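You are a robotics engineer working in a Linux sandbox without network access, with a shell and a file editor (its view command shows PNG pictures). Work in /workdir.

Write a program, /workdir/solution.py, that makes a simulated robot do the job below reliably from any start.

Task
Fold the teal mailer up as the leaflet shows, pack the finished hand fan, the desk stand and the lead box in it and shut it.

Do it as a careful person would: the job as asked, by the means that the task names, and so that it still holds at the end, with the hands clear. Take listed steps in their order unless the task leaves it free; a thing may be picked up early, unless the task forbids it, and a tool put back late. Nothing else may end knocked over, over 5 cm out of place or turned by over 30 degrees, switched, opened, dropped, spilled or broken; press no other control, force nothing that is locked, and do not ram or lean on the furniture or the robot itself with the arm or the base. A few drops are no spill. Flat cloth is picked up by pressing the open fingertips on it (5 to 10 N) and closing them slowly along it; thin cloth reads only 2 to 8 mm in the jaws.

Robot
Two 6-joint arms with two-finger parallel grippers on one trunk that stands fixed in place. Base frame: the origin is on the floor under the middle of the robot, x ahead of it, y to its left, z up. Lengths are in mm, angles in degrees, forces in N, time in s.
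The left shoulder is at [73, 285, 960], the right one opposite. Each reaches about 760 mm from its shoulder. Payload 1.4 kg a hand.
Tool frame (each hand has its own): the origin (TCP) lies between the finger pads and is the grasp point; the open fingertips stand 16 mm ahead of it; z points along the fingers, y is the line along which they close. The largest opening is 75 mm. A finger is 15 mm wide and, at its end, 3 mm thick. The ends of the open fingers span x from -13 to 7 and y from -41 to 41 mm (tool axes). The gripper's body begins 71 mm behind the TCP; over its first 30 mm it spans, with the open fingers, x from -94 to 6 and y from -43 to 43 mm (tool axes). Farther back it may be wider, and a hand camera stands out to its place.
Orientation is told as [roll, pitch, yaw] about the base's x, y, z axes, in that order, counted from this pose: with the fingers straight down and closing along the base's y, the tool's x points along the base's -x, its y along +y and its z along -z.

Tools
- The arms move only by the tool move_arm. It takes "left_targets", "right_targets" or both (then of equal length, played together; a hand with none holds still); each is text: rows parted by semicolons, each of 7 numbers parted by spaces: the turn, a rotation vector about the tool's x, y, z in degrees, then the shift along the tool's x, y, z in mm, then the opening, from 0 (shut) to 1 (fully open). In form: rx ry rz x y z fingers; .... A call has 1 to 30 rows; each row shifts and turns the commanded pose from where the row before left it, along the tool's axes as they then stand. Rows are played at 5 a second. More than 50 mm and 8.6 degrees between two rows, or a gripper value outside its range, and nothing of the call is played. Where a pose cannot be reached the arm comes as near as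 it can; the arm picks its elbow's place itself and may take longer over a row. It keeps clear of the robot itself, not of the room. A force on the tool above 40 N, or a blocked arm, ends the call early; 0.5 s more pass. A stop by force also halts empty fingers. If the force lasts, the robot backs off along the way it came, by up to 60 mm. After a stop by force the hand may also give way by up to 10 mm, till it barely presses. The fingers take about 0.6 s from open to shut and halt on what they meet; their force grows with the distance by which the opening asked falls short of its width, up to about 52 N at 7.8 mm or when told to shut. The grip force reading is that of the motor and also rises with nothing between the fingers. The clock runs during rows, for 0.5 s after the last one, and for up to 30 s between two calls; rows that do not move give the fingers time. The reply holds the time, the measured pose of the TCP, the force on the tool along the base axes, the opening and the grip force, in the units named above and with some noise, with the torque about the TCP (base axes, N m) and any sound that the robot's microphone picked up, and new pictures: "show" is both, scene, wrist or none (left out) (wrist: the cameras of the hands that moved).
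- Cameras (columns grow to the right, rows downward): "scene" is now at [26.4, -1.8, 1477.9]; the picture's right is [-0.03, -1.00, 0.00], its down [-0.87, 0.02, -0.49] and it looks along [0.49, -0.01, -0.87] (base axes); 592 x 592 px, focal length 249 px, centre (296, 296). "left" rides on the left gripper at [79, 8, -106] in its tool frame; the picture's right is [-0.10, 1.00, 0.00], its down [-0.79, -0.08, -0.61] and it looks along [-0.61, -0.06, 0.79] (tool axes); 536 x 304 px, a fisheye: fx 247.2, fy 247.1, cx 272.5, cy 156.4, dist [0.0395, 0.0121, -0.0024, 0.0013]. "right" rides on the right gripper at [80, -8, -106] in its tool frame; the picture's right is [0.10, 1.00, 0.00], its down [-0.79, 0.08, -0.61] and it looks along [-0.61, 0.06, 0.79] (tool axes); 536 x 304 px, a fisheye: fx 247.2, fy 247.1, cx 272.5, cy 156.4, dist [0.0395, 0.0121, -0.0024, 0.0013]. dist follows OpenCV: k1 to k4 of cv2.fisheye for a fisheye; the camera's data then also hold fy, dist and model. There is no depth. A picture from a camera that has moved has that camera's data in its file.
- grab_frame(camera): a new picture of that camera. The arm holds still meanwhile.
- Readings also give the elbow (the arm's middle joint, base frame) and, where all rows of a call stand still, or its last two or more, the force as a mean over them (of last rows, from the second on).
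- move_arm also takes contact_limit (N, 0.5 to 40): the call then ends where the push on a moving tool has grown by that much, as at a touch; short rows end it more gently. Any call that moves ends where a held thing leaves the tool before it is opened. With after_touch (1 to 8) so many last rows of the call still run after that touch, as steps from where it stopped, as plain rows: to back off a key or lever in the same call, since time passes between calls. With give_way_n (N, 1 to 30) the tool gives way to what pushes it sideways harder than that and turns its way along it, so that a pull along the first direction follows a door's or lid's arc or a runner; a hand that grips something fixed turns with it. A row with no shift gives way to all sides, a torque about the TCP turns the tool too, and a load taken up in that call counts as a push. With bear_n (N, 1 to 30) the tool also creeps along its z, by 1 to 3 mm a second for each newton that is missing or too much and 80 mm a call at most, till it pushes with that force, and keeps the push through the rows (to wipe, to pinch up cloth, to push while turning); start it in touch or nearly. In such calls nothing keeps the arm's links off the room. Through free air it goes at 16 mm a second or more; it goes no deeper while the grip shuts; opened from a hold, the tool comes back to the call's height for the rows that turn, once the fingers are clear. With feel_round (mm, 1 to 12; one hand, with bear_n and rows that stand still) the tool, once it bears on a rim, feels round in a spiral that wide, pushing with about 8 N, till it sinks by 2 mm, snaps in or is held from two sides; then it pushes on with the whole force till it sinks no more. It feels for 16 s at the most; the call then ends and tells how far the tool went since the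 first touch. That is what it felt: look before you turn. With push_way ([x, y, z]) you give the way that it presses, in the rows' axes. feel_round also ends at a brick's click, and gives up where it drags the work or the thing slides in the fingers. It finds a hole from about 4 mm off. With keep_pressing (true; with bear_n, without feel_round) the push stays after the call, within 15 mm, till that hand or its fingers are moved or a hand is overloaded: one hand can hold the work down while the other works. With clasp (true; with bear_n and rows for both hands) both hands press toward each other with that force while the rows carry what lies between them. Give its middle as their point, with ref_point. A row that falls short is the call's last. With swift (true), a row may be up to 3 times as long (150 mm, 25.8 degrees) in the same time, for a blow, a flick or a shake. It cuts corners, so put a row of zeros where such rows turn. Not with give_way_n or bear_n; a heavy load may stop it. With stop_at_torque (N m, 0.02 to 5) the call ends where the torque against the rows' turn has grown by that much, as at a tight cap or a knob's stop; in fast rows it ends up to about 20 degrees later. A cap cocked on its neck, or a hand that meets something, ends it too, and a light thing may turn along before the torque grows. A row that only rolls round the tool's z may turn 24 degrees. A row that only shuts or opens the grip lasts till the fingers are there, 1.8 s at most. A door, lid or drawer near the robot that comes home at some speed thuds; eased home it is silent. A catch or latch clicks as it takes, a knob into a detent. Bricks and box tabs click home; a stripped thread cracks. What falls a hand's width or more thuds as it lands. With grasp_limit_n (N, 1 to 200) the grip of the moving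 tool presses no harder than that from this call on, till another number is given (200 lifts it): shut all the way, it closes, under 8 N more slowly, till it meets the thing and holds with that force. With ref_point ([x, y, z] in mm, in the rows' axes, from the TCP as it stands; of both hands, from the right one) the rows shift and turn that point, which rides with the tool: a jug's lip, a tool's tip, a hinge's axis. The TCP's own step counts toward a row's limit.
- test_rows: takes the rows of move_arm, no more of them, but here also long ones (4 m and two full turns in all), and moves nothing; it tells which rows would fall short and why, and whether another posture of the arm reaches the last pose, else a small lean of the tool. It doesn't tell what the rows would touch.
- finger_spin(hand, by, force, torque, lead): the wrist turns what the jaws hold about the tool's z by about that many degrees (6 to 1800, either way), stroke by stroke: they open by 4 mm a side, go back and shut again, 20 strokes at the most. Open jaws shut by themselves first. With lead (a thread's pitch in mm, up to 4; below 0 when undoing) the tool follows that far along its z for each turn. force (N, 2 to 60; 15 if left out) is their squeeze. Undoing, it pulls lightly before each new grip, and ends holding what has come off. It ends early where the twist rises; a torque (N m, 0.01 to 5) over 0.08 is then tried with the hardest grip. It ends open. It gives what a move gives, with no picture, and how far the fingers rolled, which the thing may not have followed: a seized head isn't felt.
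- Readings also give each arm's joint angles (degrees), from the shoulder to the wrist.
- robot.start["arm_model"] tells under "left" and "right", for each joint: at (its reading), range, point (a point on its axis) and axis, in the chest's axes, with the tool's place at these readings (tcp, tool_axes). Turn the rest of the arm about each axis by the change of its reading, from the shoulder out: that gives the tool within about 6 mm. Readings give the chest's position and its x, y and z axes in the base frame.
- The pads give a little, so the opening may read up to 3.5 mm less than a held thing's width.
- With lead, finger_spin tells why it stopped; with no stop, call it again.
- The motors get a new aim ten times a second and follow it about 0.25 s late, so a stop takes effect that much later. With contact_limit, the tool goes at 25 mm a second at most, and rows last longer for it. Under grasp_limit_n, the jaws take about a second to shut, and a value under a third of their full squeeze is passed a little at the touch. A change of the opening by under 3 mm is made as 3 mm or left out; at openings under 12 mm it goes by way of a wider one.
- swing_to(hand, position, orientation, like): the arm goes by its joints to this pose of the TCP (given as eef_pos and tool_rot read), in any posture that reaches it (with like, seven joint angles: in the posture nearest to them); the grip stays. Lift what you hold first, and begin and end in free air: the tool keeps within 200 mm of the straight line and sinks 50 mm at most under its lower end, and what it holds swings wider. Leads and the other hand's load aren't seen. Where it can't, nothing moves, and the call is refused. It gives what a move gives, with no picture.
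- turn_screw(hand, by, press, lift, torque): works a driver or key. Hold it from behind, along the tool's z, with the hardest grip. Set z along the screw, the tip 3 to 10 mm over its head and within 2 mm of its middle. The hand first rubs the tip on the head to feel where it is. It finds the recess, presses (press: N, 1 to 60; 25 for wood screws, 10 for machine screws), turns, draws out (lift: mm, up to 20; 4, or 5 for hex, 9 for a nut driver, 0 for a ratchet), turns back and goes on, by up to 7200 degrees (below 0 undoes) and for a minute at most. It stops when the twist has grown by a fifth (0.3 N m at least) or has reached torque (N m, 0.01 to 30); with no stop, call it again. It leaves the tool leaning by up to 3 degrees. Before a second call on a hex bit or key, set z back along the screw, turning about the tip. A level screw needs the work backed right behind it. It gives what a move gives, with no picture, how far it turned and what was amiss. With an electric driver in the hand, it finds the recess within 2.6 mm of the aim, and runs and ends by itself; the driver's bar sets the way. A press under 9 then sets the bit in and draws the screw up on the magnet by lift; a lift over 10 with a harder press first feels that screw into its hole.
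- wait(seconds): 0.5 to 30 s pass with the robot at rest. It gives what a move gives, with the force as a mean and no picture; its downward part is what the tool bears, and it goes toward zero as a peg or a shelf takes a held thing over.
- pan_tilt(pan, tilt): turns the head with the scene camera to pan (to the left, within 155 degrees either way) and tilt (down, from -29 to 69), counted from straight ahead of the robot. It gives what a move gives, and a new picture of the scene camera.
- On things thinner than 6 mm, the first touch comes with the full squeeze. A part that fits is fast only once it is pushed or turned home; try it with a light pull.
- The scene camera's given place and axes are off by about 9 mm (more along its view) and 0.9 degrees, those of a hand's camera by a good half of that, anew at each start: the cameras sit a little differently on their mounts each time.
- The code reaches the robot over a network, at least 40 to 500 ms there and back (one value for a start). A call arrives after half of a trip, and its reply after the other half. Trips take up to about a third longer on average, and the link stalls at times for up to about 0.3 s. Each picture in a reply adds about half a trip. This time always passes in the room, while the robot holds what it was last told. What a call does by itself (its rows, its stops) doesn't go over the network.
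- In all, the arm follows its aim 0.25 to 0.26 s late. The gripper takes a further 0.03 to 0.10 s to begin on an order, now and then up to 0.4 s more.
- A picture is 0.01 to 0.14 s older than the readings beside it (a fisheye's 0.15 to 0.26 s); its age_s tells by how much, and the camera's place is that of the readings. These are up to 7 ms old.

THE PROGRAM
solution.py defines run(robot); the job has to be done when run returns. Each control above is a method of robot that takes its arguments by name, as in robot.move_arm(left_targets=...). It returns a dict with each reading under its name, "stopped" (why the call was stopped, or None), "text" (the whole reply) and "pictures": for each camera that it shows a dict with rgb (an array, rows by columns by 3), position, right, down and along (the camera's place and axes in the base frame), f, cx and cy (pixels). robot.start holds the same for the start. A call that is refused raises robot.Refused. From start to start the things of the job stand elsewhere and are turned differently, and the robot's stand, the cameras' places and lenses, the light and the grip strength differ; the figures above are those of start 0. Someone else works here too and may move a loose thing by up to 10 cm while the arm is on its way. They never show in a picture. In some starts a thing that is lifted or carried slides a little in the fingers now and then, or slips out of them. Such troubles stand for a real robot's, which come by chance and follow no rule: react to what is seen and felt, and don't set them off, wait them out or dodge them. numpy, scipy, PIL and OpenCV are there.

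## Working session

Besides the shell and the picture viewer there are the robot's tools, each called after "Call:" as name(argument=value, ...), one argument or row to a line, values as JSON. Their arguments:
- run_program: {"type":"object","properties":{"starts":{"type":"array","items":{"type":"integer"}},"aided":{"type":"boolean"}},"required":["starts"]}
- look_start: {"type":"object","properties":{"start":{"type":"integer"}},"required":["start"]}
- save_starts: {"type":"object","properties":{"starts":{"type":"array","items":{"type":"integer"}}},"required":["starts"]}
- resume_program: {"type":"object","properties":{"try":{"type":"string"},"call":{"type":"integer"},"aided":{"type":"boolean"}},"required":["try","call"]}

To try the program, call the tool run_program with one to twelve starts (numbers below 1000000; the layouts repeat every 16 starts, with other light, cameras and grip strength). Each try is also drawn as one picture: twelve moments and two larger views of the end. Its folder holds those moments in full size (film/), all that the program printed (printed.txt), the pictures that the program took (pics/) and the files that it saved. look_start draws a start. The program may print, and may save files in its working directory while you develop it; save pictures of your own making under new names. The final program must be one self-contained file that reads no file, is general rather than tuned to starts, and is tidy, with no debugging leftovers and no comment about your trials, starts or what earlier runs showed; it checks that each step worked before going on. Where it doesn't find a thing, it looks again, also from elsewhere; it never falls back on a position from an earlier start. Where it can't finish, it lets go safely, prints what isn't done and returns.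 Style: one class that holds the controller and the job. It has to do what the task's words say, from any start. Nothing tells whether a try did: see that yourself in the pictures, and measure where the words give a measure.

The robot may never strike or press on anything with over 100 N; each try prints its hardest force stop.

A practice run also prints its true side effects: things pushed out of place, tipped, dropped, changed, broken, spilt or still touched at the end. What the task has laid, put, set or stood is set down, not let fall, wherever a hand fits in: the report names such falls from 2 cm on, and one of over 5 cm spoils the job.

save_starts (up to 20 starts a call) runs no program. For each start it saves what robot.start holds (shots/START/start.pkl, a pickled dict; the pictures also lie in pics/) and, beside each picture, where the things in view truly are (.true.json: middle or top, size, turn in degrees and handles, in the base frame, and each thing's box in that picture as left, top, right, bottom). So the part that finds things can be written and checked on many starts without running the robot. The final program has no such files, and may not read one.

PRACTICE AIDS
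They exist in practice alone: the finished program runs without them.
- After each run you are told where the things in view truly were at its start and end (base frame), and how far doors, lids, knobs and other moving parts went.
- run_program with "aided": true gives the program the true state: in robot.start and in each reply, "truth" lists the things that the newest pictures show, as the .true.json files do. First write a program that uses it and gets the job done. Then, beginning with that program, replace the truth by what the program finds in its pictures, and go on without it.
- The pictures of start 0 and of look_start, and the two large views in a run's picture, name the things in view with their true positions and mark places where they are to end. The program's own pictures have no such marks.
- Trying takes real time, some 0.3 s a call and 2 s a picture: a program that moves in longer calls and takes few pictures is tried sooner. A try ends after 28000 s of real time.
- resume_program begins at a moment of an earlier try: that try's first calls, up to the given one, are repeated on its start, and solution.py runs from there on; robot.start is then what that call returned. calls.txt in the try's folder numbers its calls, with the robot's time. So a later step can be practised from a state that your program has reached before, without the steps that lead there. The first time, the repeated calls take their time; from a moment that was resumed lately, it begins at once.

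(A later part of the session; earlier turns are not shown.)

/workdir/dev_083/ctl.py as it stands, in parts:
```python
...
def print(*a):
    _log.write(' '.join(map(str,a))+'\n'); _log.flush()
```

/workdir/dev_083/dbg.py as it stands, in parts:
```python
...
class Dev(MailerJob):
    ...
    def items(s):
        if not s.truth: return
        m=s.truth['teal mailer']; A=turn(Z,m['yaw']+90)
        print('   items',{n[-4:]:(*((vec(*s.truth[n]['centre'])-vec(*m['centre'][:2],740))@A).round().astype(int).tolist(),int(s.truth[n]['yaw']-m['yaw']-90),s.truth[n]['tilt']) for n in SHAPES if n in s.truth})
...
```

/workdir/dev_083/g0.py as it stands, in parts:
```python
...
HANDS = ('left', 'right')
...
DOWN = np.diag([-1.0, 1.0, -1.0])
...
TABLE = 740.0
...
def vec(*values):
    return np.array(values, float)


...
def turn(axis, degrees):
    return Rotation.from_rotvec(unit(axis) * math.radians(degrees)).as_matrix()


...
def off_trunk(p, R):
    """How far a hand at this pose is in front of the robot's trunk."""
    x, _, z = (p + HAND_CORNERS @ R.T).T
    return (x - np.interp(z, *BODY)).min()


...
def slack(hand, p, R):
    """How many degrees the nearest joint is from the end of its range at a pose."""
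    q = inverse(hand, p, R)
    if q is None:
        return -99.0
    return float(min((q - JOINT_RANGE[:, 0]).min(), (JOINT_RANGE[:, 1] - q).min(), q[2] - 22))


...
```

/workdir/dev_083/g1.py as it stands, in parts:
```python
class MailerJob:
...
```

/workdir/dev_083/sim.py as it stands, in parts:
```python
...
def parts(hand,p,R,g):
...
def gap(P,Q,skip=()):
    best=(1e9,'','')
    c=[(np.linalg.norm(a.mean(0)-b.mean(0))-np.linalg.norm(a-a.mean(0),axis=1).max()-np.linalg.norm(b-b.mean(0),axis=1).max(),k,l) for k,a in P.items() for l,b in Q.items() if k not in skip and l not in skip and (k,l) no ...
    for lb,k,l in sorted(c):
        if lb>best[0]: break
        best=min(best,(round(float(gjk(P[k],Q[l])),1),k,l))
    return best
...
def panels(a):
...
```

```bash
cd /workdir; ls dev; sed -n 1,60p dev/mock.py
```

```text
all.py
base.py
cal.py
cal2.py
cal3.py
cal4.py
cal5.py
cal6.py
cal7.py
cl.py
clr.py
col.py
ctl.py
dbg.py
e1.py
e10.py
e11.py
e12.py
e13.py
e14.py
e15.py
e16.py
e17.py
e18.py
e19.py
e2.py
e20.py
e21.py
e22.py
e22_ok.py
e3.py
e30.py
e31.py
e4.py
e40.py
e5.py
e6.py
e7.py
e8.py
e9.py
f.sh
fit0.py
fit1.py
fitf.py
fitk.py
fitk2.py
fitk3.py
fits.pkl
g0.py
g1.py
g2.py
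g3.py
g4.py
g5.py
g6.py
g7.py
geo.py
jq.py
kin.py
layouts.pkl
lg.sh
mar.py
mk.py
mk.sh
mock.py
off.py
offs.pkl
old_g2_a.txt
old_g2_b.txt
ov.py
plan.py
rr.py
sheet.py
short.py
sights
sim.py
sub.py
summ.py
t.py
t2.py
t_ik.py
tips.py
tk.py
tp.py
tr.py
tv.py
vis.py
# kinematic dry run: python errors, reach margins, clearance from lid while packing
exec(open('/workdir/dev/sim.py').read())
class Robot:
    class Refused(Exception): pass
    def __init__(r):
        r.pose={h:(vec(240,430*SIDE[h],960),DOWN) for h in HANDS}; r.o={h:75 for h in HANDS}; r.t=0; r.card={h:2.1 for h in HANDS}; r.watch=None; r.start=r.reply()
    def reply(r,text=''):
        d=dict(t=r.t,text=text,stopped=None,pictures={})
        for h in HANDS:
            p,R=r.pose[h]; d[h+'_eef_pos']=p; d[h+'_tool_rot']=Rotation.from_matrix(R@DOWN).as_euler('xyz',degrees=True)
            d[h+'_opening']=max(r.o[h],r.card[h]); d[h+'_grasp_force']=50; q=inverse(h,p,R); d[h+'_joint angles']=np.insert(q if q is not None else np.zeros(6),2,0)
        return d
    def move_arm(r,grasp_limit_n=None,contact_limit=None,**a):
        for h in HANDS:
            if h+'_targets' in a:
                rows=[np.array(x.split(),float) for x in a[h+'_targets'].split(';')]; assert len(rows)<=30
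                for w in rows:
                    assert np.linalg.norm(w[:3])<=8.6 and np.linalg.norm(w[3:6])<=50 and 0<=w[6]<=1,w
                    p,R=r.pose[h]; r.pose[h]=p+R@w[3:6],R@from_rotvec(w[:3]); r.o[h]=75*w[6]
        r.t+=.5+.2*len(rows); return r.reply('click click' if grasp_limit_n==13 else '')
    def wait(r,seconds): r.t+=seconds; return r.reply()
class M(MailerJob):
    worst={}
    def aim(s,h,p,R,o,push):
        import inspect
        f=[x.function for x in inspect.stack(0)[1:7] if x.function not in('move','go','both','steer','<listcomp>','<dictcomp>','travel','bear','pinch','settle')][0]
        w=s.worst.setdefault(f,[99,999,(999,)]); w[0]=min(w[0],slack(h,p,R)); w[1]=min(w[1],off_trunk(p,R))
        if f in('lay','leave_side_wall','hold_side_wall','look_from_side'):
            a=s.angles; A=dict(fw=90,bw=90,low=90,lwt=90,liw=90,row=90,rwt=90,riw=90,lid=a.get('lid',0),tf=a.get('flap',0),llw=a.get('left_wing',0),rlw=a.get('right_wing',0))
            Q={k:v@s.axes().T+s.origin for k,v in panels(A).items() if k in('lid','tf','llw','rlw')+(('fw',) if s.carried==FAN else ())}
            w[2]=min(w[2],(*gap(parts(h,p,R,max(o,s.robot.card[h]/75)),Q),s.to_box(p).round().tolist()))
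        s.goalpose=p,R
        return super().aim(h,p,R,o,push*0)
    def note_step(s,*a,**k): pass
    two=mark=items=debug=note_step
    def shot(s,*a): return None
    def look_at_seat(s,n): return 0
    def refit(s,*a): return True
    def locate(s,pic=None,**d):
        if d.get("back")==15: s.angles.update(back=88,lid=1)
        return True
    def roll_side_wall(s,h): s.robot.card[h]=8.5; super().roll_side_wall(h)
    def take(s,n,w): s.robot.card[TAKER[n]]=WIDTH[n]; return super().take(n,w)
    def shut(s): s.robot.card=dict(left=2.1,right=2.1); super().shut()
for first,y,x in (("right",45,375),):
    s=M(Robot()); M.worst={}; s.first=first; s.work=vec(385,y,TABLE); s.origin=vec(x,y,TABLE); s.far=700
    s.places={FAN:(vec(520,380,TABLE),turn(Z,-90)),STAND:(vec(500,-330,TABLE),turn(Z,90)),LEAD_BOX:(vec(590,y-190,TABLE),turn(Z,50))}
    for f in (s.fold_walls,s.fold_sides,s.pack_things,s.shut): f()
    print(first,y,x,round(s.robot.t),{k:(round(v[0]),round(v[1]),*(v[2] if v[2][0]<25 else ())) for k,v in s.worst.items() if v[0]<7 or v[1]<10 or v[2][0]<25})
s.carried=FAN; s.let_go_of_all()
```

```bash
cd /workdir; sed -n 1,140p dev/g1.py; echo ......; cat dev/sim.py
```

```text
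class MailerJob:
    def __init__(self, robot):
        self.robot = robot
        self.reading = robot.start
        self.command = {hand: self.read_pose(hand) for hand in HANDS}
        self.goal = dict(self.command)
        self.opening = {hand: min(1.0, self.reading[hand + '_opening'] / 75) for hand in HANDS}
        self.heading = {hand: np.zeros(6) for hand in HANDS}
        self.push = {hand: np.zeros(3) for hand in HANDS}
        self.trim = {hand: np.zeros(6) for hand in HANDS}
        self.error = {hand: np.zeros(16) for hand in HANDS}
        self.origin, self.yaw, self.angles = vec(350, 0, TABLE), 0.0, {}
        self.places, self.packed, self.awkward, self.table_colour = {}, [], set(), {}
        self.head = self.other_teal = self.free = self.work = self.far = self.first = None
        self.held = self.grip = self.carried = self.seat = None
        self.clicks = 0

    # ------------------------------------------------------------------ the arms

    def call(self, control, **arguments):
        reply = getattr(self.robot, control)(**arguments)
        if 'left_eef_pos' in reply:
            self.reading = reply
        self.clicks += reply['text'].count('click')
        return reply

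    def read_pose(self, hand):
        angles = Rotation.from_euler('xyz', self.reading[hand + '_tool_rot'], degrees=True)
        return vec(*self.reading[hand + '_eef_pos']), angles.as_matrix() @ DOWN

    def read_joints(self, hand):
        q = inverse(hand, *self.read_pose(hand))
        return np.delete(vec(*self.reading[hand + '_joint angles']), 2) if q is None else q

    @staticmethod
    def weight_torque(hand, q):
        """The torque that a kilogram at the hand's middle puts on each joint."""
        _, R, J = forward(hand, q)
        return -9.81 * (J[2] + np.cross(J[3:].T, R @ vec(-0.04, 0, -0.11))[:, 2])

    def trail(self, hand, q):
        """By how much friction holds each joint back from its command."""
        return (FRICTION[0] + FRICTION[1] * np.abs(self.weight_torque(hand, q))) * self.heading[hand]

    def misreading(self, hand, q, error, lag):
        """By how much the joints truly stand off their readings."""
        return error[:6] + SAG * self.weight_torque(hand, q) - PLAY * lag

    def true_pose(self, hand, q, error, lag):
        """Where the TCP is at these readings; the error holds the joints' offsets and the shoulder's."""
        p, R, _ = forward(hand, q + self.misreading(hand, q, error, lag))
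        tilt = turn(Y, error[9])
        return CHEST + tilt @ (p - CHEST) + error[6:9], tilt @ R

    def pose(self, hand):
        q = self.read_joints(hand)
        return self.true_pose(hand, q, self.error[hand], self.trail(hand, q))

    def joints_for(self, hand, p, R):
        """The readings at which the TCP truly has this pose."""
        error, tilt = self.error[hand], turn(Y, -self.error[hand][9])
        q = inverse(hand, *within_reach(hand, CHEST + tilt @ (p - error[6:9] - CHEST), tilt @ R))
        return q - self.misreading(hand, q, error, self.trail(hand, q))

    def swing(self, hand, p, R):
        """Go to a pose through free air, which also makes the commanded pose known."""
        self.heading[hand] = np.sign(self.joints_for(hand, p, R) - self.read_joints(hand))
        q = self.joints_for(hand, p, R)
        self.command[hand] = forward(hand, q + self.trail(hand, q))[:2]
        angles = Rotation.from_matrix(self.command[hand][1] @ DOWN).as_euler('xyz', degrees=True)
        self.call('swing_to', hand=hand, position=self.command[hand][0].tolist(), orientation=angles.tolist(),
                  like=np.insert(q, 2, 0).tolist())
        self.goal[hand], self.push[hand], self.trim[hand] = (p, R), np.zeros(3), np.zeros(6)

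    def move(self, left=None, right=None, step=25.0, **options):
        """Take one hand or both through waypoints (place, axes, opening, force on the work).

        What a waypoint leaves out stays as it is.  Each joint is led by what friction and the
        force will hold it back.
        """
        ways = {}
        for hand, way in (('left', left), ('right', right)):
            if way is not None:
                ways[hand] = [(*self.goal[hand], self.opening[hand], self.push[hand])]
                for point in way:
                    point = (*point, None, None, None, None)[:4]
                    ways[hand].append(tuple(old if new is None else new for old, new in zip(ways[hand][-1], point)))
        rows = {hand: [] for hand in ways}
        for i in range(1, max(map(len, ways.values()))):
            legs = {hand: (way[min(i, len(way)) - 1], way[min(i, len(way) - 1)]) for hand, way in ways.items()}
            count = max(1, *(((apart(a, b) + (2.5 * np.linalg.norm(b[3] - a[3]), 0)) / (step, 6.5)).max() for a, b in legs.values()))
            for hand, (a, b) in legs.items():
                rows[hand] += [(*between(a, b, t), b[2], a[3] + t * (b[3] - a[3]))
                               for t in np.linspace(0, 1, math.ceil(count - 1e-6) + 1)[1:]]
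        for hand, way in ways.items():
            if apart(way[0], way[-1])[0] > 45:
                self.trim[hand] = np.zeros(6)
            if not way[1][3].any():
                self.goal[hand] = self.pose(hand)
        total, first = len(next(iter(rows.values()))), 0
        while first < total:
            reply, played = self.play({hand: [self.aim(hand, *row) for row in rows[hand][first:first + 24]] for hand in ways},
                                      **options)
            if reply['stopped'] and (self.carried or 'left the tool' not in reply['stopped']):
                break
            first += played
        return reply

    def aim(self, hand, p, R, opening, push):
        """The pose to command so that the hand comes to (p, R) and pushes with this force."""
        change = self.joints_for(hand, p, R) - self.joints_for(hand, *self.goal[hand])
        self.heading[hand] = np.clip(self.heading[hand] + change / 0.15, -1, 1)
        q = self.joints_for(hand, p, R)
        arm = forward(hand, q)[2].T @ np.vstack([np.eye(3), np.cross(R[:, 2] * 0.016, np.eye(3)).T])
        self.goal[hand], self.opening[hand], self.push[hand] = (p, R), opening, push
        q = q + self.trail(hand, q) + arm @ push / STIFFNESS + self.trim[hand]
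        p, R, _ = forward(hand, np.clip(q, JOINT_RANGE[:, 0] + 1, JOINT_RANGE[:, 1] - 1))
        return p - X * min(0, off_trunk(p, R)), R, opening

    def play(self, aims, **options):
        """Send commanded poses as rows, dividing those that are too long; also tells how many were played."""
        paths, numbers = {hand: [self.command[hand]] for hand in aims}, []
        for number, poses in enumerate(zip(*aims.values()), 1):
            legs = [(path, path[-1], pose) for path, pose in zip(paths.values(), poses)]
            parts = math.ceil(max(1, *((apart(a, b) / (48, 8.4)).max() for _, a, b in legs)))
            numbers += [number] * parts
            for path, a, b in legs:
                path += [(*between(a, b, (k + 1) / parts), b[2]) for k in range(parts)]
        for first in range(0, len(numbers), 30):
            last = min(first + 30, len(numbers))
            reply = self.call('move_arm', **{hand + '_targets': as_rows(path[first:last + 1]) for hand, path in paths.items()},
                              **options)
            short = re.findall(r'(left|right) hand out of reach.*?\(row (\d+):.*?short by ([\d.]+) mm and ([\d.]+)', reply['text'])
            ended = re.findall(r'stopped in row (\d+)', reply['text']) or [row for _, row, _, _ in short]
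            last = min([last] + [first + max(int(row), 1) for row in ended])
            for hand, path in paths.items():
                self.command[hand] = path[last][:2]
            for hand, _, *missing in short:
                row = apart(paths[hand][last - 1], paths[hand][last]) * (1, 3)
                share = vec(*missing) * (1, 3) @ row / (row @ row + 1e-6)
......
import sys,glob,json,pickle
exec(''.join(open(f).read() for f in sorted(glob.glob('/workdir/dev/g[0-8].py'))))
from scipy.spatial import ConvexHull,cKDTree
np.set_printoptions(precision=1,suppress=True,linewidth=200)
def boxv(x,y,z): return np.array([[a,b,c] for a in x for b in y for c in z],float)
def cyl(a,b,r,n=12):
    a=vec(*a);b=vec(*b);d=unit(b-a);u=unit(np.cross(d,[.3,.5,.8]));v=np.cross(d,u)
    return np.array([e+r*(u*np.cos(t)+v*np.sin(t)) for e in(a,b) for t in np.arange(n)*2*np.pi/n])
def frames(hand,q):
    s=SIDE[hand]
    pts=np.array([[60,0,960],[80,0,960],[80,0,1224],[325,0,1284],[399,0,1284],[399,0,1284]],float)+300*s*Y
    axes=np.array([-s*Z,Y,Y,Y,s*Z,-s*X]);T=from_rotvec(axes*(q-vec(0,0,90,0,90,0))[:,None]);R=np.eye(3);p=np.zeros(3);out=[]
    for i in range(6):
        p,R=R@(pts[i]-T[i]@pts[i])+p,R@T[i]; out.append((p+R@(300*s*Y),R))
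    return out
def handparts(hand,g):
    o=37.5*g; P={}
    for sg,n in ((1,'f+'),(-1,'f-')):
        a=np.array([[7,0,16],[-7,0,16],[7,3,16],[-7,3,16],[8,0,-18],[8,12,-18],[-35,0,-22],[-35,11,-22],[10,0,-52],[10,24,-52],[-50,0,-52],[-50,24,-52]],float)
        b=np.array([[-35,0,-22],[-35,11,-22],[-58,0,-38],[-58,22,-38],[-95,0,-50],[-95,34,-50],[-95,0,-66],[-95,34,-66],[10,0,-52],[10,24,-52],[10,0,-62],[10,24,-62]],float)
        for v,m in ((a,n),(b,n+'root')): P[m]=(v+[0,o,0])*[1,sg,1]
    P['plate']=boxv((-94,6),(-43,43),(-85,-62)); P['block']=boxv((-94,-70),(-15,15),(-106,-85))
    P['motor']=cyl((-44,0,-85),(-44,0,-195),29)
    y=8*SIDE[hand]; P['rod']=boxv((-20,85),(y-5,y+5),(-125,-115))
    P['cam']=(boxv((-14,14),(-14,14),(-22,2))@turn(Y,-37.5).T)+[79,y,-106]
    return P
def parts(hand,p,R,g):
    P={k:v@R.T+p for k,v in handparts(hand,g).items()}
    q=inverse(hand,p,R)
    if q is None: return P
    F=frames(hand,q); tr=lambda v,i:v@F[i][1].T+F[i][0]
    P['m5']=tr(cyl((399,0,1284+33),(399,0,1284+88),30),3)
    P['l4']=tr(np.vstack([cyl((325,-33,1284),(325,33,1284),32),boxv((360,375),(-25,25),(1284,1284+70))]),3)
    P['fore']=tr(np.vstack([boxv((130,),(-33,33),(1248,1320)),boxv((300,),(-27,27),(1258,1312))]),2)
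    P['elbow']=tr(np.vstack([cyl((80,-45,1224),(80,45,1224),42),boxv((100,140),(-40,40),(1250,1325))]),2)
    P['upper']=tr(boxv((50,110),(-33,33),(990,1200)),1)
    return P
def surface(v,d=5):
    H=ConvexHull(v);out=[]
    for t in v[H.simplices]:
        n=int(max(np.linalg.norm(t-np.roll(t,1,0),axis=1))/d)+1
        i,j=np.meshgrid(np.arange(n+1),np.arange(n+1));m=i+j<=n
        out.append(t[0]+np.outer(i[m]/n,t[1]-t[0])+np.outer(j[m]/n,t[2]-t[0]))
    P=np.vstack(out); return P[np.unique(np.round(P/(d*.7)).astype(int),axis=0,return_index=True)[1]]
def gjk(A,B):
    "distance between convex vertex sets (0 when they overlap)"
    from scipy.optimize import nnls
    D=(A[:,None]-B[None]).reshape(-1,3); w,_=nnls(np.vstack([D.T,np.full(len(D),1e4)]),np.r_[0,0,0,1e4]); return np.linalg.norm(w@D)
def gap(P,Q,skip=()):
    best=(1e9,'','')
    c=[(np.linalg.norm(a.mean(0)-b.mean(0))-np.linalg.norm(a-a.mean(0),axis=1).max()-np.linalg.norm(b-b.mean(0),axis=1).max(),k,l) for k,a in P.items() for l,b in Q.items() if k not in skip and l not in skip and (k,l) not in skip]
    for lb,k,l in sorted(c):
        if lb>best[0]: break
        best=min(best,(round(float(gjk(P[k],Q[l])),1),k,l))
    return best
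WING=[(133,101.7),(137.5,116),(147,131),(165,147.5),(185,158),(228,158),(249,101.7)]
def panels(a):
    "a: dict of hinge angles (fw bw lid tf, l/r + fe be ow wt iw lw) -> convex slabs in the box frame"
    out={}
    def hinge(T,pt,ax,name):
        R=turn(ax,a.get(name,0)); pt=vec(*pt,1.5); return (T[0]+T[1]@(pt-R@pt),T[1]@R)
    def put(n,T,poly): out[n]=np.array([[x,y,z] for z in(0,3) for x,y in poly],float)@T[1].T+T[0]
    I=(np.zeros(3),np.eye(3)); rc=lambda x0,x1,w:[(x0,-w),(x1,-w),(x1,w),(x0,w)]
    put('base',I,rc(-64,64,113.3)); fw=hinge(I,(-64,0),Y,'fw');put('fw',fw,rc(-128.3,-64,109.8))
    bw=hinge(I,(64,0),-Y,'bw');put('bw',bw,rc(64,129,109.8)); lid=hinge(bw,(129,0),-Y,'lid');put('lid',lid,rc(129,253.7,101.7))
    put('tf',hinge(lid,(253.7,0),-Y,'tf'),[(253.7,-98),(297,-98),(308,-93),(312,-83),(312,83),(308,93),(297,98),(253.7,98)])
    for s,n in((1,'l'),(-1,'r')):
        m=lambda P,sx=1:[(x*sx,y*s) for x,y in P]; ear=[(67,109.8),(125.8,109.8),(125.8,144),(112,170),(70,170),(67,167)]
        put(n+'fe',hinge(fw,(0,s*109.8),s*X,n+'fe'),m(ear,-1)); put(n+'be',hinge(bw,(0,s*109.8),s*X,n+'be'),m(ear))
        ow=hinge(I,(0,s*113.3),s*X,n+'ow');put(n+'ow',ow,m([(-65.5,113.3),(65.5,113.3),(65.5,178.3),(-65.5,178.3)]))
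        wt=hinge(ow,(0,s*178.3),s*X,n+'wt');put(n+'wt',wt,m([(-61.5,178.3),(61.5,178.3),(61.5,185),(-61.5,185)]))
        put(n+'iw',hinge(wt,(0,s*185),s*X,n+'iw'),m([(-61.5,185),(61.5,185),(59,249),(-59,249)]))
        put(n+'lw',hinge(lid,(0,s*101.7),s*X,n+'lw'),m(WING))
    return out
def draw(groups,eye,target,size=440,scale=0.9):
    d=unit(vec(*target)-vec(*eye)); r=unit(np.cross(d,Z if abs(d[2])<.99 else X)); dn=np.cross(d,r); A=np.column_stack([r,dn,d])
    im=np.full((size,size,3),235,np.uint8); zb=np.full((size,size),1e9); yy,xx=np.mgrid[:size,:size]
    for P,col in groups:
        for k,v in P.items():
            c=(v-vec(*target))@A*scale+[size/2,size/2,0]; H=ConvexHull(c); m=np.zeros((size,size),np.uint8)
            o=ConvexHull(c[:,:2]).vertices; cv2.fillPoly(m,[np.round(c[o,:2]).astype(np.int32)],1); idx=np.nonzero(m)
            E=H.equations[H.equations[:,2]<-1e-3]
            if not len(idx[0]) or not len(E): continue
            zz=-(E[:,0,None]*idx[1]+E[:,1,None]*idx[0]+E[:,3,None])/E[:,2,None]; f=zz.argmax(0); z=np.minimum(zz.max(0),c[:,2].max()); ok=z<zb[idx]
            sh=0.6+0.4*(E[:,:3]@unit([-.4,-.7,-.6])); zb[idx[0][ok],idx[1][ok]]=z[ok]; im[idx[0][ok],idx[1][ok]]=np.clip(sh[f[ok],None]*np.array(col),0,255)
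    return im
O=vec(360,0,TABLE)
def tp(pt,R,g,spot=(0,0,16)): return (O+vec(*pt)-R@vec(*spot),R,g)
def scene(a,L=None,Rr=None):
    g=[({k:v+O for k,v in panels(a).items()},(170,180,60))]
    if L: g.append((parts('left',*L),(90,90,200)))
    if Rr: g.append((parts('right',*Rr),(200,120,90)))
    return g
def sheet(scenes,views=((-1,-.35,.6),),fn='a',size=340,scale=0.7,tgt=(20,0,70)):
    ims=[]
    for g in scenes:
        for v in views: ims.append(draw(g,O+vec(*tgt)+vec(*v)*1000,O+vec(*tgt),size,scale))
    n=min(len(ims),1380//size)
    while len(ims)%n: ims.append(ims[0]*0)
    cv2.imwrite(f'/workdir/view/{fn}.png',np.vstack([np.hstack(ims[i:i+n]) for i in range(0,len(ims),n)]))
def loadpic(path):
    d=json.load(open(path+'.json')); d={k:(np.array(v) if isinstance(v,list) else v) for k,v in d.items()}
    d['rgb']=cv2.imread(path+'.png')[...,::-1].copy(); return d
def rpose(r,h): return vec(*r[h+'_eef_pos']),Rotation.from_euler('xyz',r[h+'_tool_rot'],degrees=True).as_matrix()@DOWN,r[h+'_opening']/75
```

```bash
cd /workdir; cat > dev/t3.py <<'E'
exec(open('/workdir/dev/sim.py').read())
on_lid=MailerJob.on_lid
def pose(hand,wing,tilt,flip,along,org,yaw,depth=24):
    R=turn(X,wing)@turn(Z,-tilt)@turn(X,-90)@DOWN@turn(Z,180*flip); T=turn(Y,-91)
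    pt=on_lid(1,vec(along,101.7,0)+turn(X,wing)@vec(0,depth,-1.5)); R=T@R
    if hand=='right':
        m=vec(1,-1,1); pt=pt*m; R=R*m*m[:,None]
    A=turn(Z,yaw); R=A@R
    return org+A@pt-16*R[:,2],R
org=vec(432,-20,TABLE)
for flip in (0,1):
  for tilt in (0,15,30,45,60):
    out=[]
    for wing in (0,40,76,95,105,115):
        A=dict(fw=90,bw=90,low=90,lwt=90,liw=90,row=90,rwt=90,riw=90,lfe=90,rfe=90,lbe=90,rbe=90,lid=1,tf=67,llw=wing,rlw=wing)
        Q={k:v+org for k,v in panels(A).items() if k not in('llw','rlw')}
        P={h:pose(h,wing,tilt,flip,80,org,0) for h in HANDS}
        sl=min(slack(h,*P[h]) for h in HANDS); tr=min(off_trunk(*P[h]) for h in HANDS)
        parts_={h:parts(h,*P[h],0.03) for h in HANDS}
        g=gap(parts_['left'],Q); gg=gap(parts_['left'],parts_['right'])
        out.append(f'{wing}:s{sl:.0f} t{tr:.0f} g{g[0]:.0f}{g[1]}/{g[2]} h{gg[0]:.0f}')
    print(flip,tilt,' | '.join(out))
E
python3 dev/t3.py
```

```text
0 0 0:s-61 t330 g24f-/lid h251 | 40:s-4 t236 g23f-/lid h237 | 76:s-12 t188 g16cam/low h172 | 95:s-6 t183 g5cam/fw h99 | 105:s-1 t188 g0cam/fw h29 | 115:s3 t196 g0cam/fw h0
0 15 0:s13 t330 g22f+/lid h248 | 40:s34 t221 g21f-/lid h234 | 76:s25 t165 g8f-root/tf h159 | 95:s33 t160 g0f-root/tf h77 | 105:s29 t165 g0f-root/tf h0 | 115:s20 t175 g0f+root/tf h0
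0 30 0:s28 t329 g20f-/lid h244 | 40:s45 t212 g19f-/lid h212 | 76:s37 t151 g0f-root/tf h144 | 95:s45 t146 g0f-/tf h58 | 105:s40 t151 g0f+/tf h0 | 115:s33 t162 g0f+/tf h0
0 45 0:s32 t345 g19f+/lid h210 | 40:s61 t272 g12f-root/tf h166 | 76:s54 t211 g0f-/tf h129 | 95:s60 t206 g0f-/tf h56 | 105:s53 t211 g0f+/tf h7 | 115:s48 t222 g0f+/tf h0
0 60 0:s26 t345 g12f-root/tf h153 | 40:s55 t277 g4f-root/tf h121 | 76:s58 t219 g0f-/tf h114 | 95:s52 t214 g0f-/tf h63 | 105:s46 t219 g0f+/tf h32 | 115:s39 t229 g0f+/tf h3
1 0 0:s-61 t285 g24f+/lid h251 | 40:s-62 t207 g23f+/lid h237 | 76:s-62 t144 g0f+root/lfe h172 | 95:s-61 t139 g0block/fw h80 | 105:s-61 t144 g0block/fw h29 | 115:s-60 t156 g0block/fw h0
1 15 0:s13 t285 g22f+/lid h248 | 40:s-50 t198 g21f+/lid h234 | 76:s-59 t131 g2f+root/lwt h170 | 95:s-48 t125 g2f-root/lwt h70 | 105:s-39 t131 g2f-root/lwt h0 | 115:s-24 t143 g6f-root/fw h0
1 30 0:s24 t284 g20f+/lid h244 | 40:s-40 t212 g19f+/lid h231 | 76:s-55 t192 g19f+/lid h166 | 95:s-36 t186 g18f+/lid h41 | 105:s-23 t192 g17f+/lid h0 | 115:s-6 t192 g16f+/lid h0
1 45 0:s22 t306 g19f+/lid h241 | 40:s-34 t222 g18f+/lid h229 | 76:s-53 t198 g17f+/lid h159 | 95:s-29 t197 g13f+root/tf h32 | 105:s-16 t197 g9f+root/tf h0 | 115:s-1 t197 g1plate/tf h0
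1 60 0:s18 t346 g18f+/lid h203 | 40:s-32 t267 g17f+/lid h177 | 76:s-52 t223 g2f+/tf h151 | 95:s-27 t219 g0f+/tf h35 | 105:s-14 t223 g0f+/tf h0 | 115:s-1 t233 g0f+/tf h0
```

```bash
cd /workdir; cat > dev/t4.py <<'E'
exec(open('/workdir/dev/t3.py').read().split('org=vec(432')[0])
org=vec(432,-20,TABLE)
for tf in (67,):
 for tilt,along in ((8,80),(8,70),(11,72),(11,64),(14,66),(14,58),(18,56),(22,50)):
    out=[]
    for wing in (0,76,100,110,118):
        A=dict(fw=90,bw=90,low=90,lwt=90,liw=90,row=90,rwt=90,riw=90,lfe=90,rfe=90,lbe=90,rbe=90,lid=1,tf=tf,llw=wing,rlw=wing)
        Q={k:v+org for k,v in panels(A).items() if k not in('llw','rlw')}
        P={h:pose(h,wing,tilt,0,along,org,0) for h in HANDS}
        sl=min(slack(h,*pose(h,wing,tilt,0,along,org+dx,yw)) for h in HANDS for dx in (vec(0,0,0),vec(15,15,0),vec(-15,-15,0)) for yw in (-4,4))
        L=parts('left',*P['left'],0.03)
        g=gap(L,{'tf':Q['tf']}); Q.pop('tf'); Q.pop('lid'); g2=gap(L,Q); gg=gap(L,parts('right',*pose('right',55,tilt,0,along,org,0),0.03))
        out.append(f'{wing}:s{sl:.0f} tf{g[0]:.0f} {g2[1]}/{g2[2]}{g2[0]:.0f} h{gg[0]:.0f}')
    print(tilt,along,' | '.join(out))
E
python3 dev/t4.py; grep -n "def shut" -A32 dev/g7.py
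```

```text
8 80 0:s-17 tf45 f-/lwt73 h238 | 76:s6 tf16 cam/low24 h201 | 100:s15 tf5 cam/fw15 h160 | 110:s13 tf0 cam/fw9 h128 | 118:s6 tf0 cam/fw4 h84
8 70 0:s-17 tf52 f-/lwt63 h238 | 76:s2 tf19 cam/low23 h201 | 100:s13 tf8 cam/fw14 h160 | 110:s13 tf1 cam/fw7 h128 | 118:s6 tf0 cam/fw0 h84
11 72 0:s-7 tf50 f-/lwt65 h237 | 76:s11 tf14 cam/low26 h196 | 100:s22 tf3 cam/fw18 h158 | 110:s15 tf0 cam/fw11 h119 | 118:s9 tf0 cam/fw4 h74
11 64 0:s-7 tf55 f-/lwt57 h237 | 76:s8 tf16 cam/low26 h196 | 100:s20 tf5 cam/fw18 h158 | 110:s15 tf0 cam/fw10 h119 | 118:s9 tf0 cam/fw1 h74
14 66 0:s1 tf52 f-/lwt59 h237 | 76:s18 tf12 cam/low29 h192 | 100:s27 tf0 cam/fw22 h155 | 110:s17 tf0 cam/fw14 h112 | 118:s12 tf0 cam/fw7 h69
14 58 0:s1 tf57 f-/lwt52 h237 | 76:s15 tf13 cam/low28 h192 | 100:s26 tf1 cam/fw21 h155 | 110:s17 tf0 cam/fw13 h112 | 118:s12 tf0 cam/fw4 h69
18 56 0:s9 tf55 f-/lwt50 h236 | 76:s20 tf7 cam/low32 h186 | 100:s29 tf0 cam/fw25 h148 | 110:s20 tf0 cam/fw17 h104 | 118:s16 tf0 cam/fw9 h64
22 50 0:s15 tf51 f-/lwt45 h235 | 76:s23 tf0 cam/low36 h179 | 100:s32 tf0 cam/fw29 h140 | 110:s24 tf0 cam/fw21 h99 | 118:s20 tf0 cam/fw13 h62
47:    def shut(self):
48-        for _ in range(3):
49-            self.hold_side_wall('right')
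50-            self.shift_box(min(440, self.far - 215), -25)
51-            self.fold_flap('left')
52-            self.leave_side_wall('right')
53-            self.mark('flap')
54-            self.fold_wings()
55-            self.mark('wings')
56-            if self.tuck_wings():
57-                self.mark('wings in')
58-                return self.shut_lid()
59-        raise Failed('the wings do not go into the box')
60-
61-    def let_go_of_all(self):
62-        """Set down what is carried, open both hands and take them away."""
63-        if self.carried:
64-            hand = TAKER[self.carried]
65-            p, R = self.goal[hand]
66-            self.move(**{hand: [(p * (1, 1, 0) + (TABLE + 20) * Z, R)]}, step=8, contact_limit=6)
67-            self.carried = None
68-        self.move(**{hand: [(*self.pose(hand), min(1, self.reading[hand + '_opening'] / 75 + 0.3), np.zeros(3))] * 3
69-                     for hand in HANDS})
70-        self.move(**{hand: [(p - 60 * R[:, 2], R)] for hand in HANDS for p, R in [self.goal[hand]]}, step=15)
71-        self.rise(*HANDS)
72-
73-    def do_job(self):
74-        """Go through the steps; where one cannot be done, let go and tell what is left."""
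75-        steps = [('find the mailer and make room for it', self.prepare),
76-                 ('fold up the back and front walls', self.fold_walls),
77-                 ('fold in the ears and the side walls', self.fold_sides),
78-                 ('pack the desk stand, the lead box and the hand fan', self.pack_things),
79-                 ('tuck in the wings and the flap and shut the lid', self.shut)]
```

```bash
cd /workdir; cat > dev/t4.py <<'E'
exec(open('/workdir/dev/t3.py').read().split('org=vec(432')[0])
org=vec(432,-20,TABLE)
for depth in (34,38):
 tf=67
 for tilt,along in ((12,74),(12,66),(15,74),(15,66),(18,66)):
    out=[]
    for wing in (0,20,76,100,110,118):
        A=dict(fw=90,bw=90,low=90,lwt=90,liw=90,row=90,rwt=90,riw=90,lfe=90,rfe=90,lbe=90,rbe=90,lid=1,tf=tf,llw=wing,rlw=wing)
        Q={k:v+org for k,v in panels(A).items() if k not in('llw','rlw')}
        P={h:pose(h,wing,tilt,0,along,org,0,depth) for h in HANDS}
        sl=min(slack(h,*pose(h,wing,tilt,0,along,org+dx,yw,depth)) for h in HANDS for dx in (vec(0,0,0),vec(15,15,0),vec(-15,-15,0)) for yw in (-4,4))
        L=parts('left',*P['left'],0.03)
        g=gap(L,{'tf':Q['tf']}); Q.pop('tf'); Q.pop('lid'); g2=gap(L,Q); gg=gap(L,parts('right',*pose('right',55,tilt,0,along,org,0,depth),0.03))
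        out.append(f'{wing}:s{sl:.0f} tf{g[0]:.0f} {g2[2]}{g2[0]:.0f} h{gg[0]:.0f}')
    print(depth,tilt,along,' | '.join(out))
E
python3 dev/t4.py; grep -n "def pinch\b" -A14 dev/g2.py;  grep -n "def both" -A8 dev/g2.py; grep -n "def way" -A12 dev/g2.py; grep -n "def go" -A6 dev/g2.py
```

```text
34 12 74 0:s-8 tf55 lwt70 h254 | 20:s15 tf55 lwt69 h250 | 76:s14 tf22 low36 h203 | 100:s24 tf11 fw30 h161 | 110:s14 tf4 fw22 h116 | 118:s10 tf0 fw14 h70
34 12 66 0:s-8 tf61 lwt62 h254 | 20:s15 tf60 lwt61 h250 | 76:s11 tf24 low36 h203 | 100:s22 tf12 fw29 h161 | 110:s14 tf5 fw21 h116 | 118:s10 tf0 fw11 h70
34 15 74 0:s-0 tf55 lwt70 h253 | 20:s17 tf54 lwt69 h249 | 76:s17 tf19 low41 h198 | 100:s26 tf7 fw35 h157 | 110:s17 tf1 fw28 h109 | 118:s13 tf0 fw21 h65
34 15 66 0:s-0 tf60 lwt63 h253 | 20:s17 tf59 lwt61 h249 | 76:s17 tf20 low39 h198 | 100:s26 tf8 fw33 h157 | 110:s17 tf1 fw25 h109 | 118:s13 tf0 fw16 h65
34 18 66 0:s5 tf58 lwt63 h252 | 20:s20 tf56 lwt62 h249 | 76:s19 tf16 low43 h194 | 100:s28 tf4 fw38 h150 | 110:s20 tf0 fw30 h104 | 118:s16 tf0 fw22 h63
38 12 74 0:s-10 tf58 lwt71 h260 | 20:s14 tf58 lwt70 h256 | 76:s13 tf26 low40 h206 | 100:s23 tf15 fw34 h162 | 110:s14 tf8 fw26 h116 | 118:s9 tf1 fw17 h69
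38 12 66 0:s-10 tf64 lwt64 h260 | 20:s14 tf63 lwt62 h256 | 76:s10 tf28 low39 h206 | 100:s22 tf16 fw33 h162 | 110:s14 tf9 fw24 h116 | 118:s9 tf2 fw14 h69
38 15 74 0:s-2 tf58 lwt72 h260 | 20:s17 tf57 lwt70 h256 | 76:s16 tf23 low45 h202 | 100:s25 tf11 fw39 h158 | 110:s16 tf5 fw32 h109 | 118:s13 tf0 fw23 h65
38 15 66 0:s-2 tf63 lwt64 h260 | 20:s17 tf62 lwt63 h256 | 76:s16 tf24 low43 h202 | 100:s25 tf12 fw36 h158 | 110:s16 tf5 fw28 h109 | 118:s13 tf0 fw19 h65
38 18 66 0:s4 tf62 lwt64 h259 | 20:s20 tf60 lwt63 h255 | 76:s18 tf20 low47 h197 | 100:s28 tf8 fw41 h152 | 110:s19 tf1 fw33 h104 | 118:s16 tf0 fw24 h62
144:    def pinch(self, point, *hands, widest=6):
145-        """Shut the fingers at a waypoint, and tell whether card is between them."""
146-        self.move(**{hand: [self.way(hand, *point)] * 4 for hand in hands}, grasp_limit_n=200)
147-        if min(self.reading[hand + '_grasp_force'] for hand in hands) < 15:
148-            self.call('wait', seconds=1)
149-        return all(1 < self.reading[hand + '_opening'] < widest for hand in hands)
150-
151-    def take_wing(self, hand):
152-        """Pry up one of the lid's wings and pinch it."""
153-        way = self.on_wing
154-        self.hold(OTHER[hand], (190, 70), (25, 15, 60))
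155-        twist = np.interp(self.origin[0], (315, 385), (-12, -20))
156-        steep = way(0, 73, twist)[1]
157-        for force in (10.5, 0, 12, 0, 9, 13):
158-            self.go(hand, ((197, 170, 70), steep, 1, (0, 0, 0), OUTER_TIP), step=40)
88:    def both(self, *points, **options):
89-        return self.move(**{hand: [self.way(hand, *point) for point in points] for hand in HANDS}, **options)
90-
91-    def slide_box(self, x, y, yaw):
92-        """Slide the mailer over the table under the shut fingertips of both hands."""
93-        def way(hand, out, height, force=0):
94-            lean = turn(Z, -SIDE[hand] * self.yaw) @ leaning(20, 5, 78)
95-            return self.way(hand, (along[hand], 150 + out, height), lean, 0, -force * Z)
96-
97:        def both(*points, step):
98-            self.move(**{hand: [way(hand, *point) for point in points] for hand in HANDS}, step=step)
99-
100-        most = -15 if self.angles.get('back') else 105
101-        along = {hand: np.clip(305 - self.to_base((0, 150 * SIDE[hand], 0))[0], -15, most) for hand in HANDS}
102-        both((50, 110), step=40)
103-        self.locate()
104-        both((0, 32), step=22)
105-        both((0, 15), step=9)
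4:    def way(self, hand, point, lean, opening=None, push=(0, 0, 0), spot=TIP):
5-        """A waypoint that is told as for the left hand, and mirrored for the right one.
6-
7-        The lean is (outward, toward the robot, camera turned outward); the spot of the tool
8-        comes to the point.
9-        """
10-        mirror = vec(1, SIDE[hand], 1)
11-        R = lean if np.ndim(lean) == 2 else leaning(*lean)
12-        return self.at(mirror * point, R * mirror * mirror[:, None], opening, mirror * push, mirror * spot)
13-
14-    def go(self, hand, *points, **options):
15-        return self.move(**{hand: [self.way(hand, *point) for point in points]}, **options)
16-
--
41:        def way(a, push, beyond=0.0):
42-            return vec(206, 101.7, 0) + (56.3 + beyond) * vec(0, cosd(a), sind(a)), lean, 1, push, OUTER_TIP
43-
44-        self.land(hand, way(0, 0, 8)[0], lean, 1, OUTER_TIP, 1.5)
45-        self.go(hand, way(0, -2.5 * Z, 5), way(0, -force * Y - 2.5 * Z), step=4)
46-        self.go(hand, *[way(a, -force * (1 - a / 90) * Y + Z * min(a / 8, 1.5)) for a in np.linspace(0, 26, 9)[1:]], step=4)
47-        self.call('wait', seconds=1)
48-        self.note_step('pried', hand, OUTER_TIP)
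49-        self.go(hand, way(22, -0.4 * force * Y), way(18, (0, 0, 0), 14), step=6)
50-        self.note_step('left', hand, OUTER_TIP)
51-
52-    def scoop_wing(self, hand, lean):
53-        """Get the outer finger under a wing and raise it between the two."""
54:        def way(a, push, radius):
55-            return vec(206, 101.7, 0) + radius * vec(0, cosd(a), sind(a)), lean, 0.4, push, (0, 15, 16)
56-
57-        self.land(hand, way(0, 0, 65)[0], lean, 0.4, (0, 15, 16), 1.5)
58-        self.go(hand, way(0, -2 * Z, 59), way(0, -5 * Y - 2 * Z, 54), step=4)
59-        self.go(hand, *[way(a, (a / 14 - 5) * Y + Z * min(a / 8, 1.5), 54 - a / 4.5) for a in np.linspace(0, 48, 9)[1:]], step=4)
60-        self.note_step('scooped', hand, (0, 15, 16))
61-
62-    def carry(self, x, y, yaw, grip):
63-        """Slide the mailer to a place with both hands, which are on it at the given waypoints."""
64-        def spots():
65-            return np.array([self.to_base(self.where(hand))[:2] for hand in HANDS])
66-
--
93:        def way(hand, out, height, force=0):
94-            lean = turn(Z, -SIDE[hand] * self.yaw) @ leaning(20, 5, 78)
95-            return self.way(hand, (along[hand], 150 + out, height), lean, 0, -force * Z)
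96-
97-        def both(*points, step):
98-            self.move(**{hand: [way(hand, *point) for point in points] for hand in HANDS}, step=step)
99-
100-        most = -15 if self.angles.get('back') else 105
101-        along = {hand: np.clip(305 - self.to_base((0, 150 * SIDE[hand], 0))[0], -15, most) for hand in HANDS}
102-        both((50, 110), step=40)
103-        self.locate()
104-        both((0, 32), step=22)
105-        both((0, 15), step=9)
--
183:        def way(opening=0.0, back=0.0):
184-            wall, wing, lid = (self.angles[name] for name in ('back', hand + '_wing', 'lid'))
185-            return self.on_wing(wall, max(wing, 4), twist, opening, back=back, lid=lid)
186-
187-        for _ in range(3):
188-            self.go(hand, ((110 - max(self.angles['back'] - 30, 0), 270, 165), (45, 10, 20), 0.6), step=35)
189-            self.locate(back=8, lid=5, **{hand + '_wing': 8})
190-            self.go(hand, way(0.6, 60), step=35)
191-            self.go(hand, way(0.6), step=14)
192-            self.settle(hand, within=4, tries=2)
193-            if self.pinch(way(), hand):
194-                self.note_step('wing again', hand)
195-                return
--
209:        def way(wall, force=0.0, down=0.0, lag=0.0):
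210-            return self.on_wing(wall, np.interp(wall, (45, 65, 90, 150), (28, 18, 2, -12)), twist,
211-                                push=force * vec(-sind(wall), 0, cosd(wall)) - down * Z, lag=lag, farther=farther)
212-
213-        radius, start = self.round_crease(hand)
214-        farther = np.clip(radius - 65 - np.interp(twist, (0, 21), (73, 56)), -10, 10)
215-        extra, kink = 0.0, max(self.angles['lid'] - 5, 0)
216-        walls = np.arange(far, start + 4, -6)[::-1]
217-        for part in np.array_split(walls, math.ceil(len(walls) / 4)):
218-            self.go(hand, *[way(a, np.interp(a, (25, 60, 90), (1.5, 4, 5)) + extra, np.interp(a, (70, 100, 125, 155), (0, 1.5, 1.5, 6)),
219-                                np.interp(a, (40, 100), (0, 10)) + kink) for a in part], step=12)
220-            extra = np.clip(extra + 0.4 * (part[-1] - self.round_crease(hand)[1]), -2, 5)
221-            self.note_step(f'bw {part[-1]:.0f} at {self.round_crease(hand)[1]:.0f} {extra:.1f}', hand)
14:    def go(self, hand, *points, **options):
15-        return self.move(**{hand: [self.way(hand, *point) for point in points]}, **options)
16-
17-    def hold(self, hand, point, lean, force=11):
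18-        """Press the box's floor down with the shut fingertips."""
19-        x, y = point
20-        self.go(hand, ((x, y + 40, 100), lean, 0), step=40)
```

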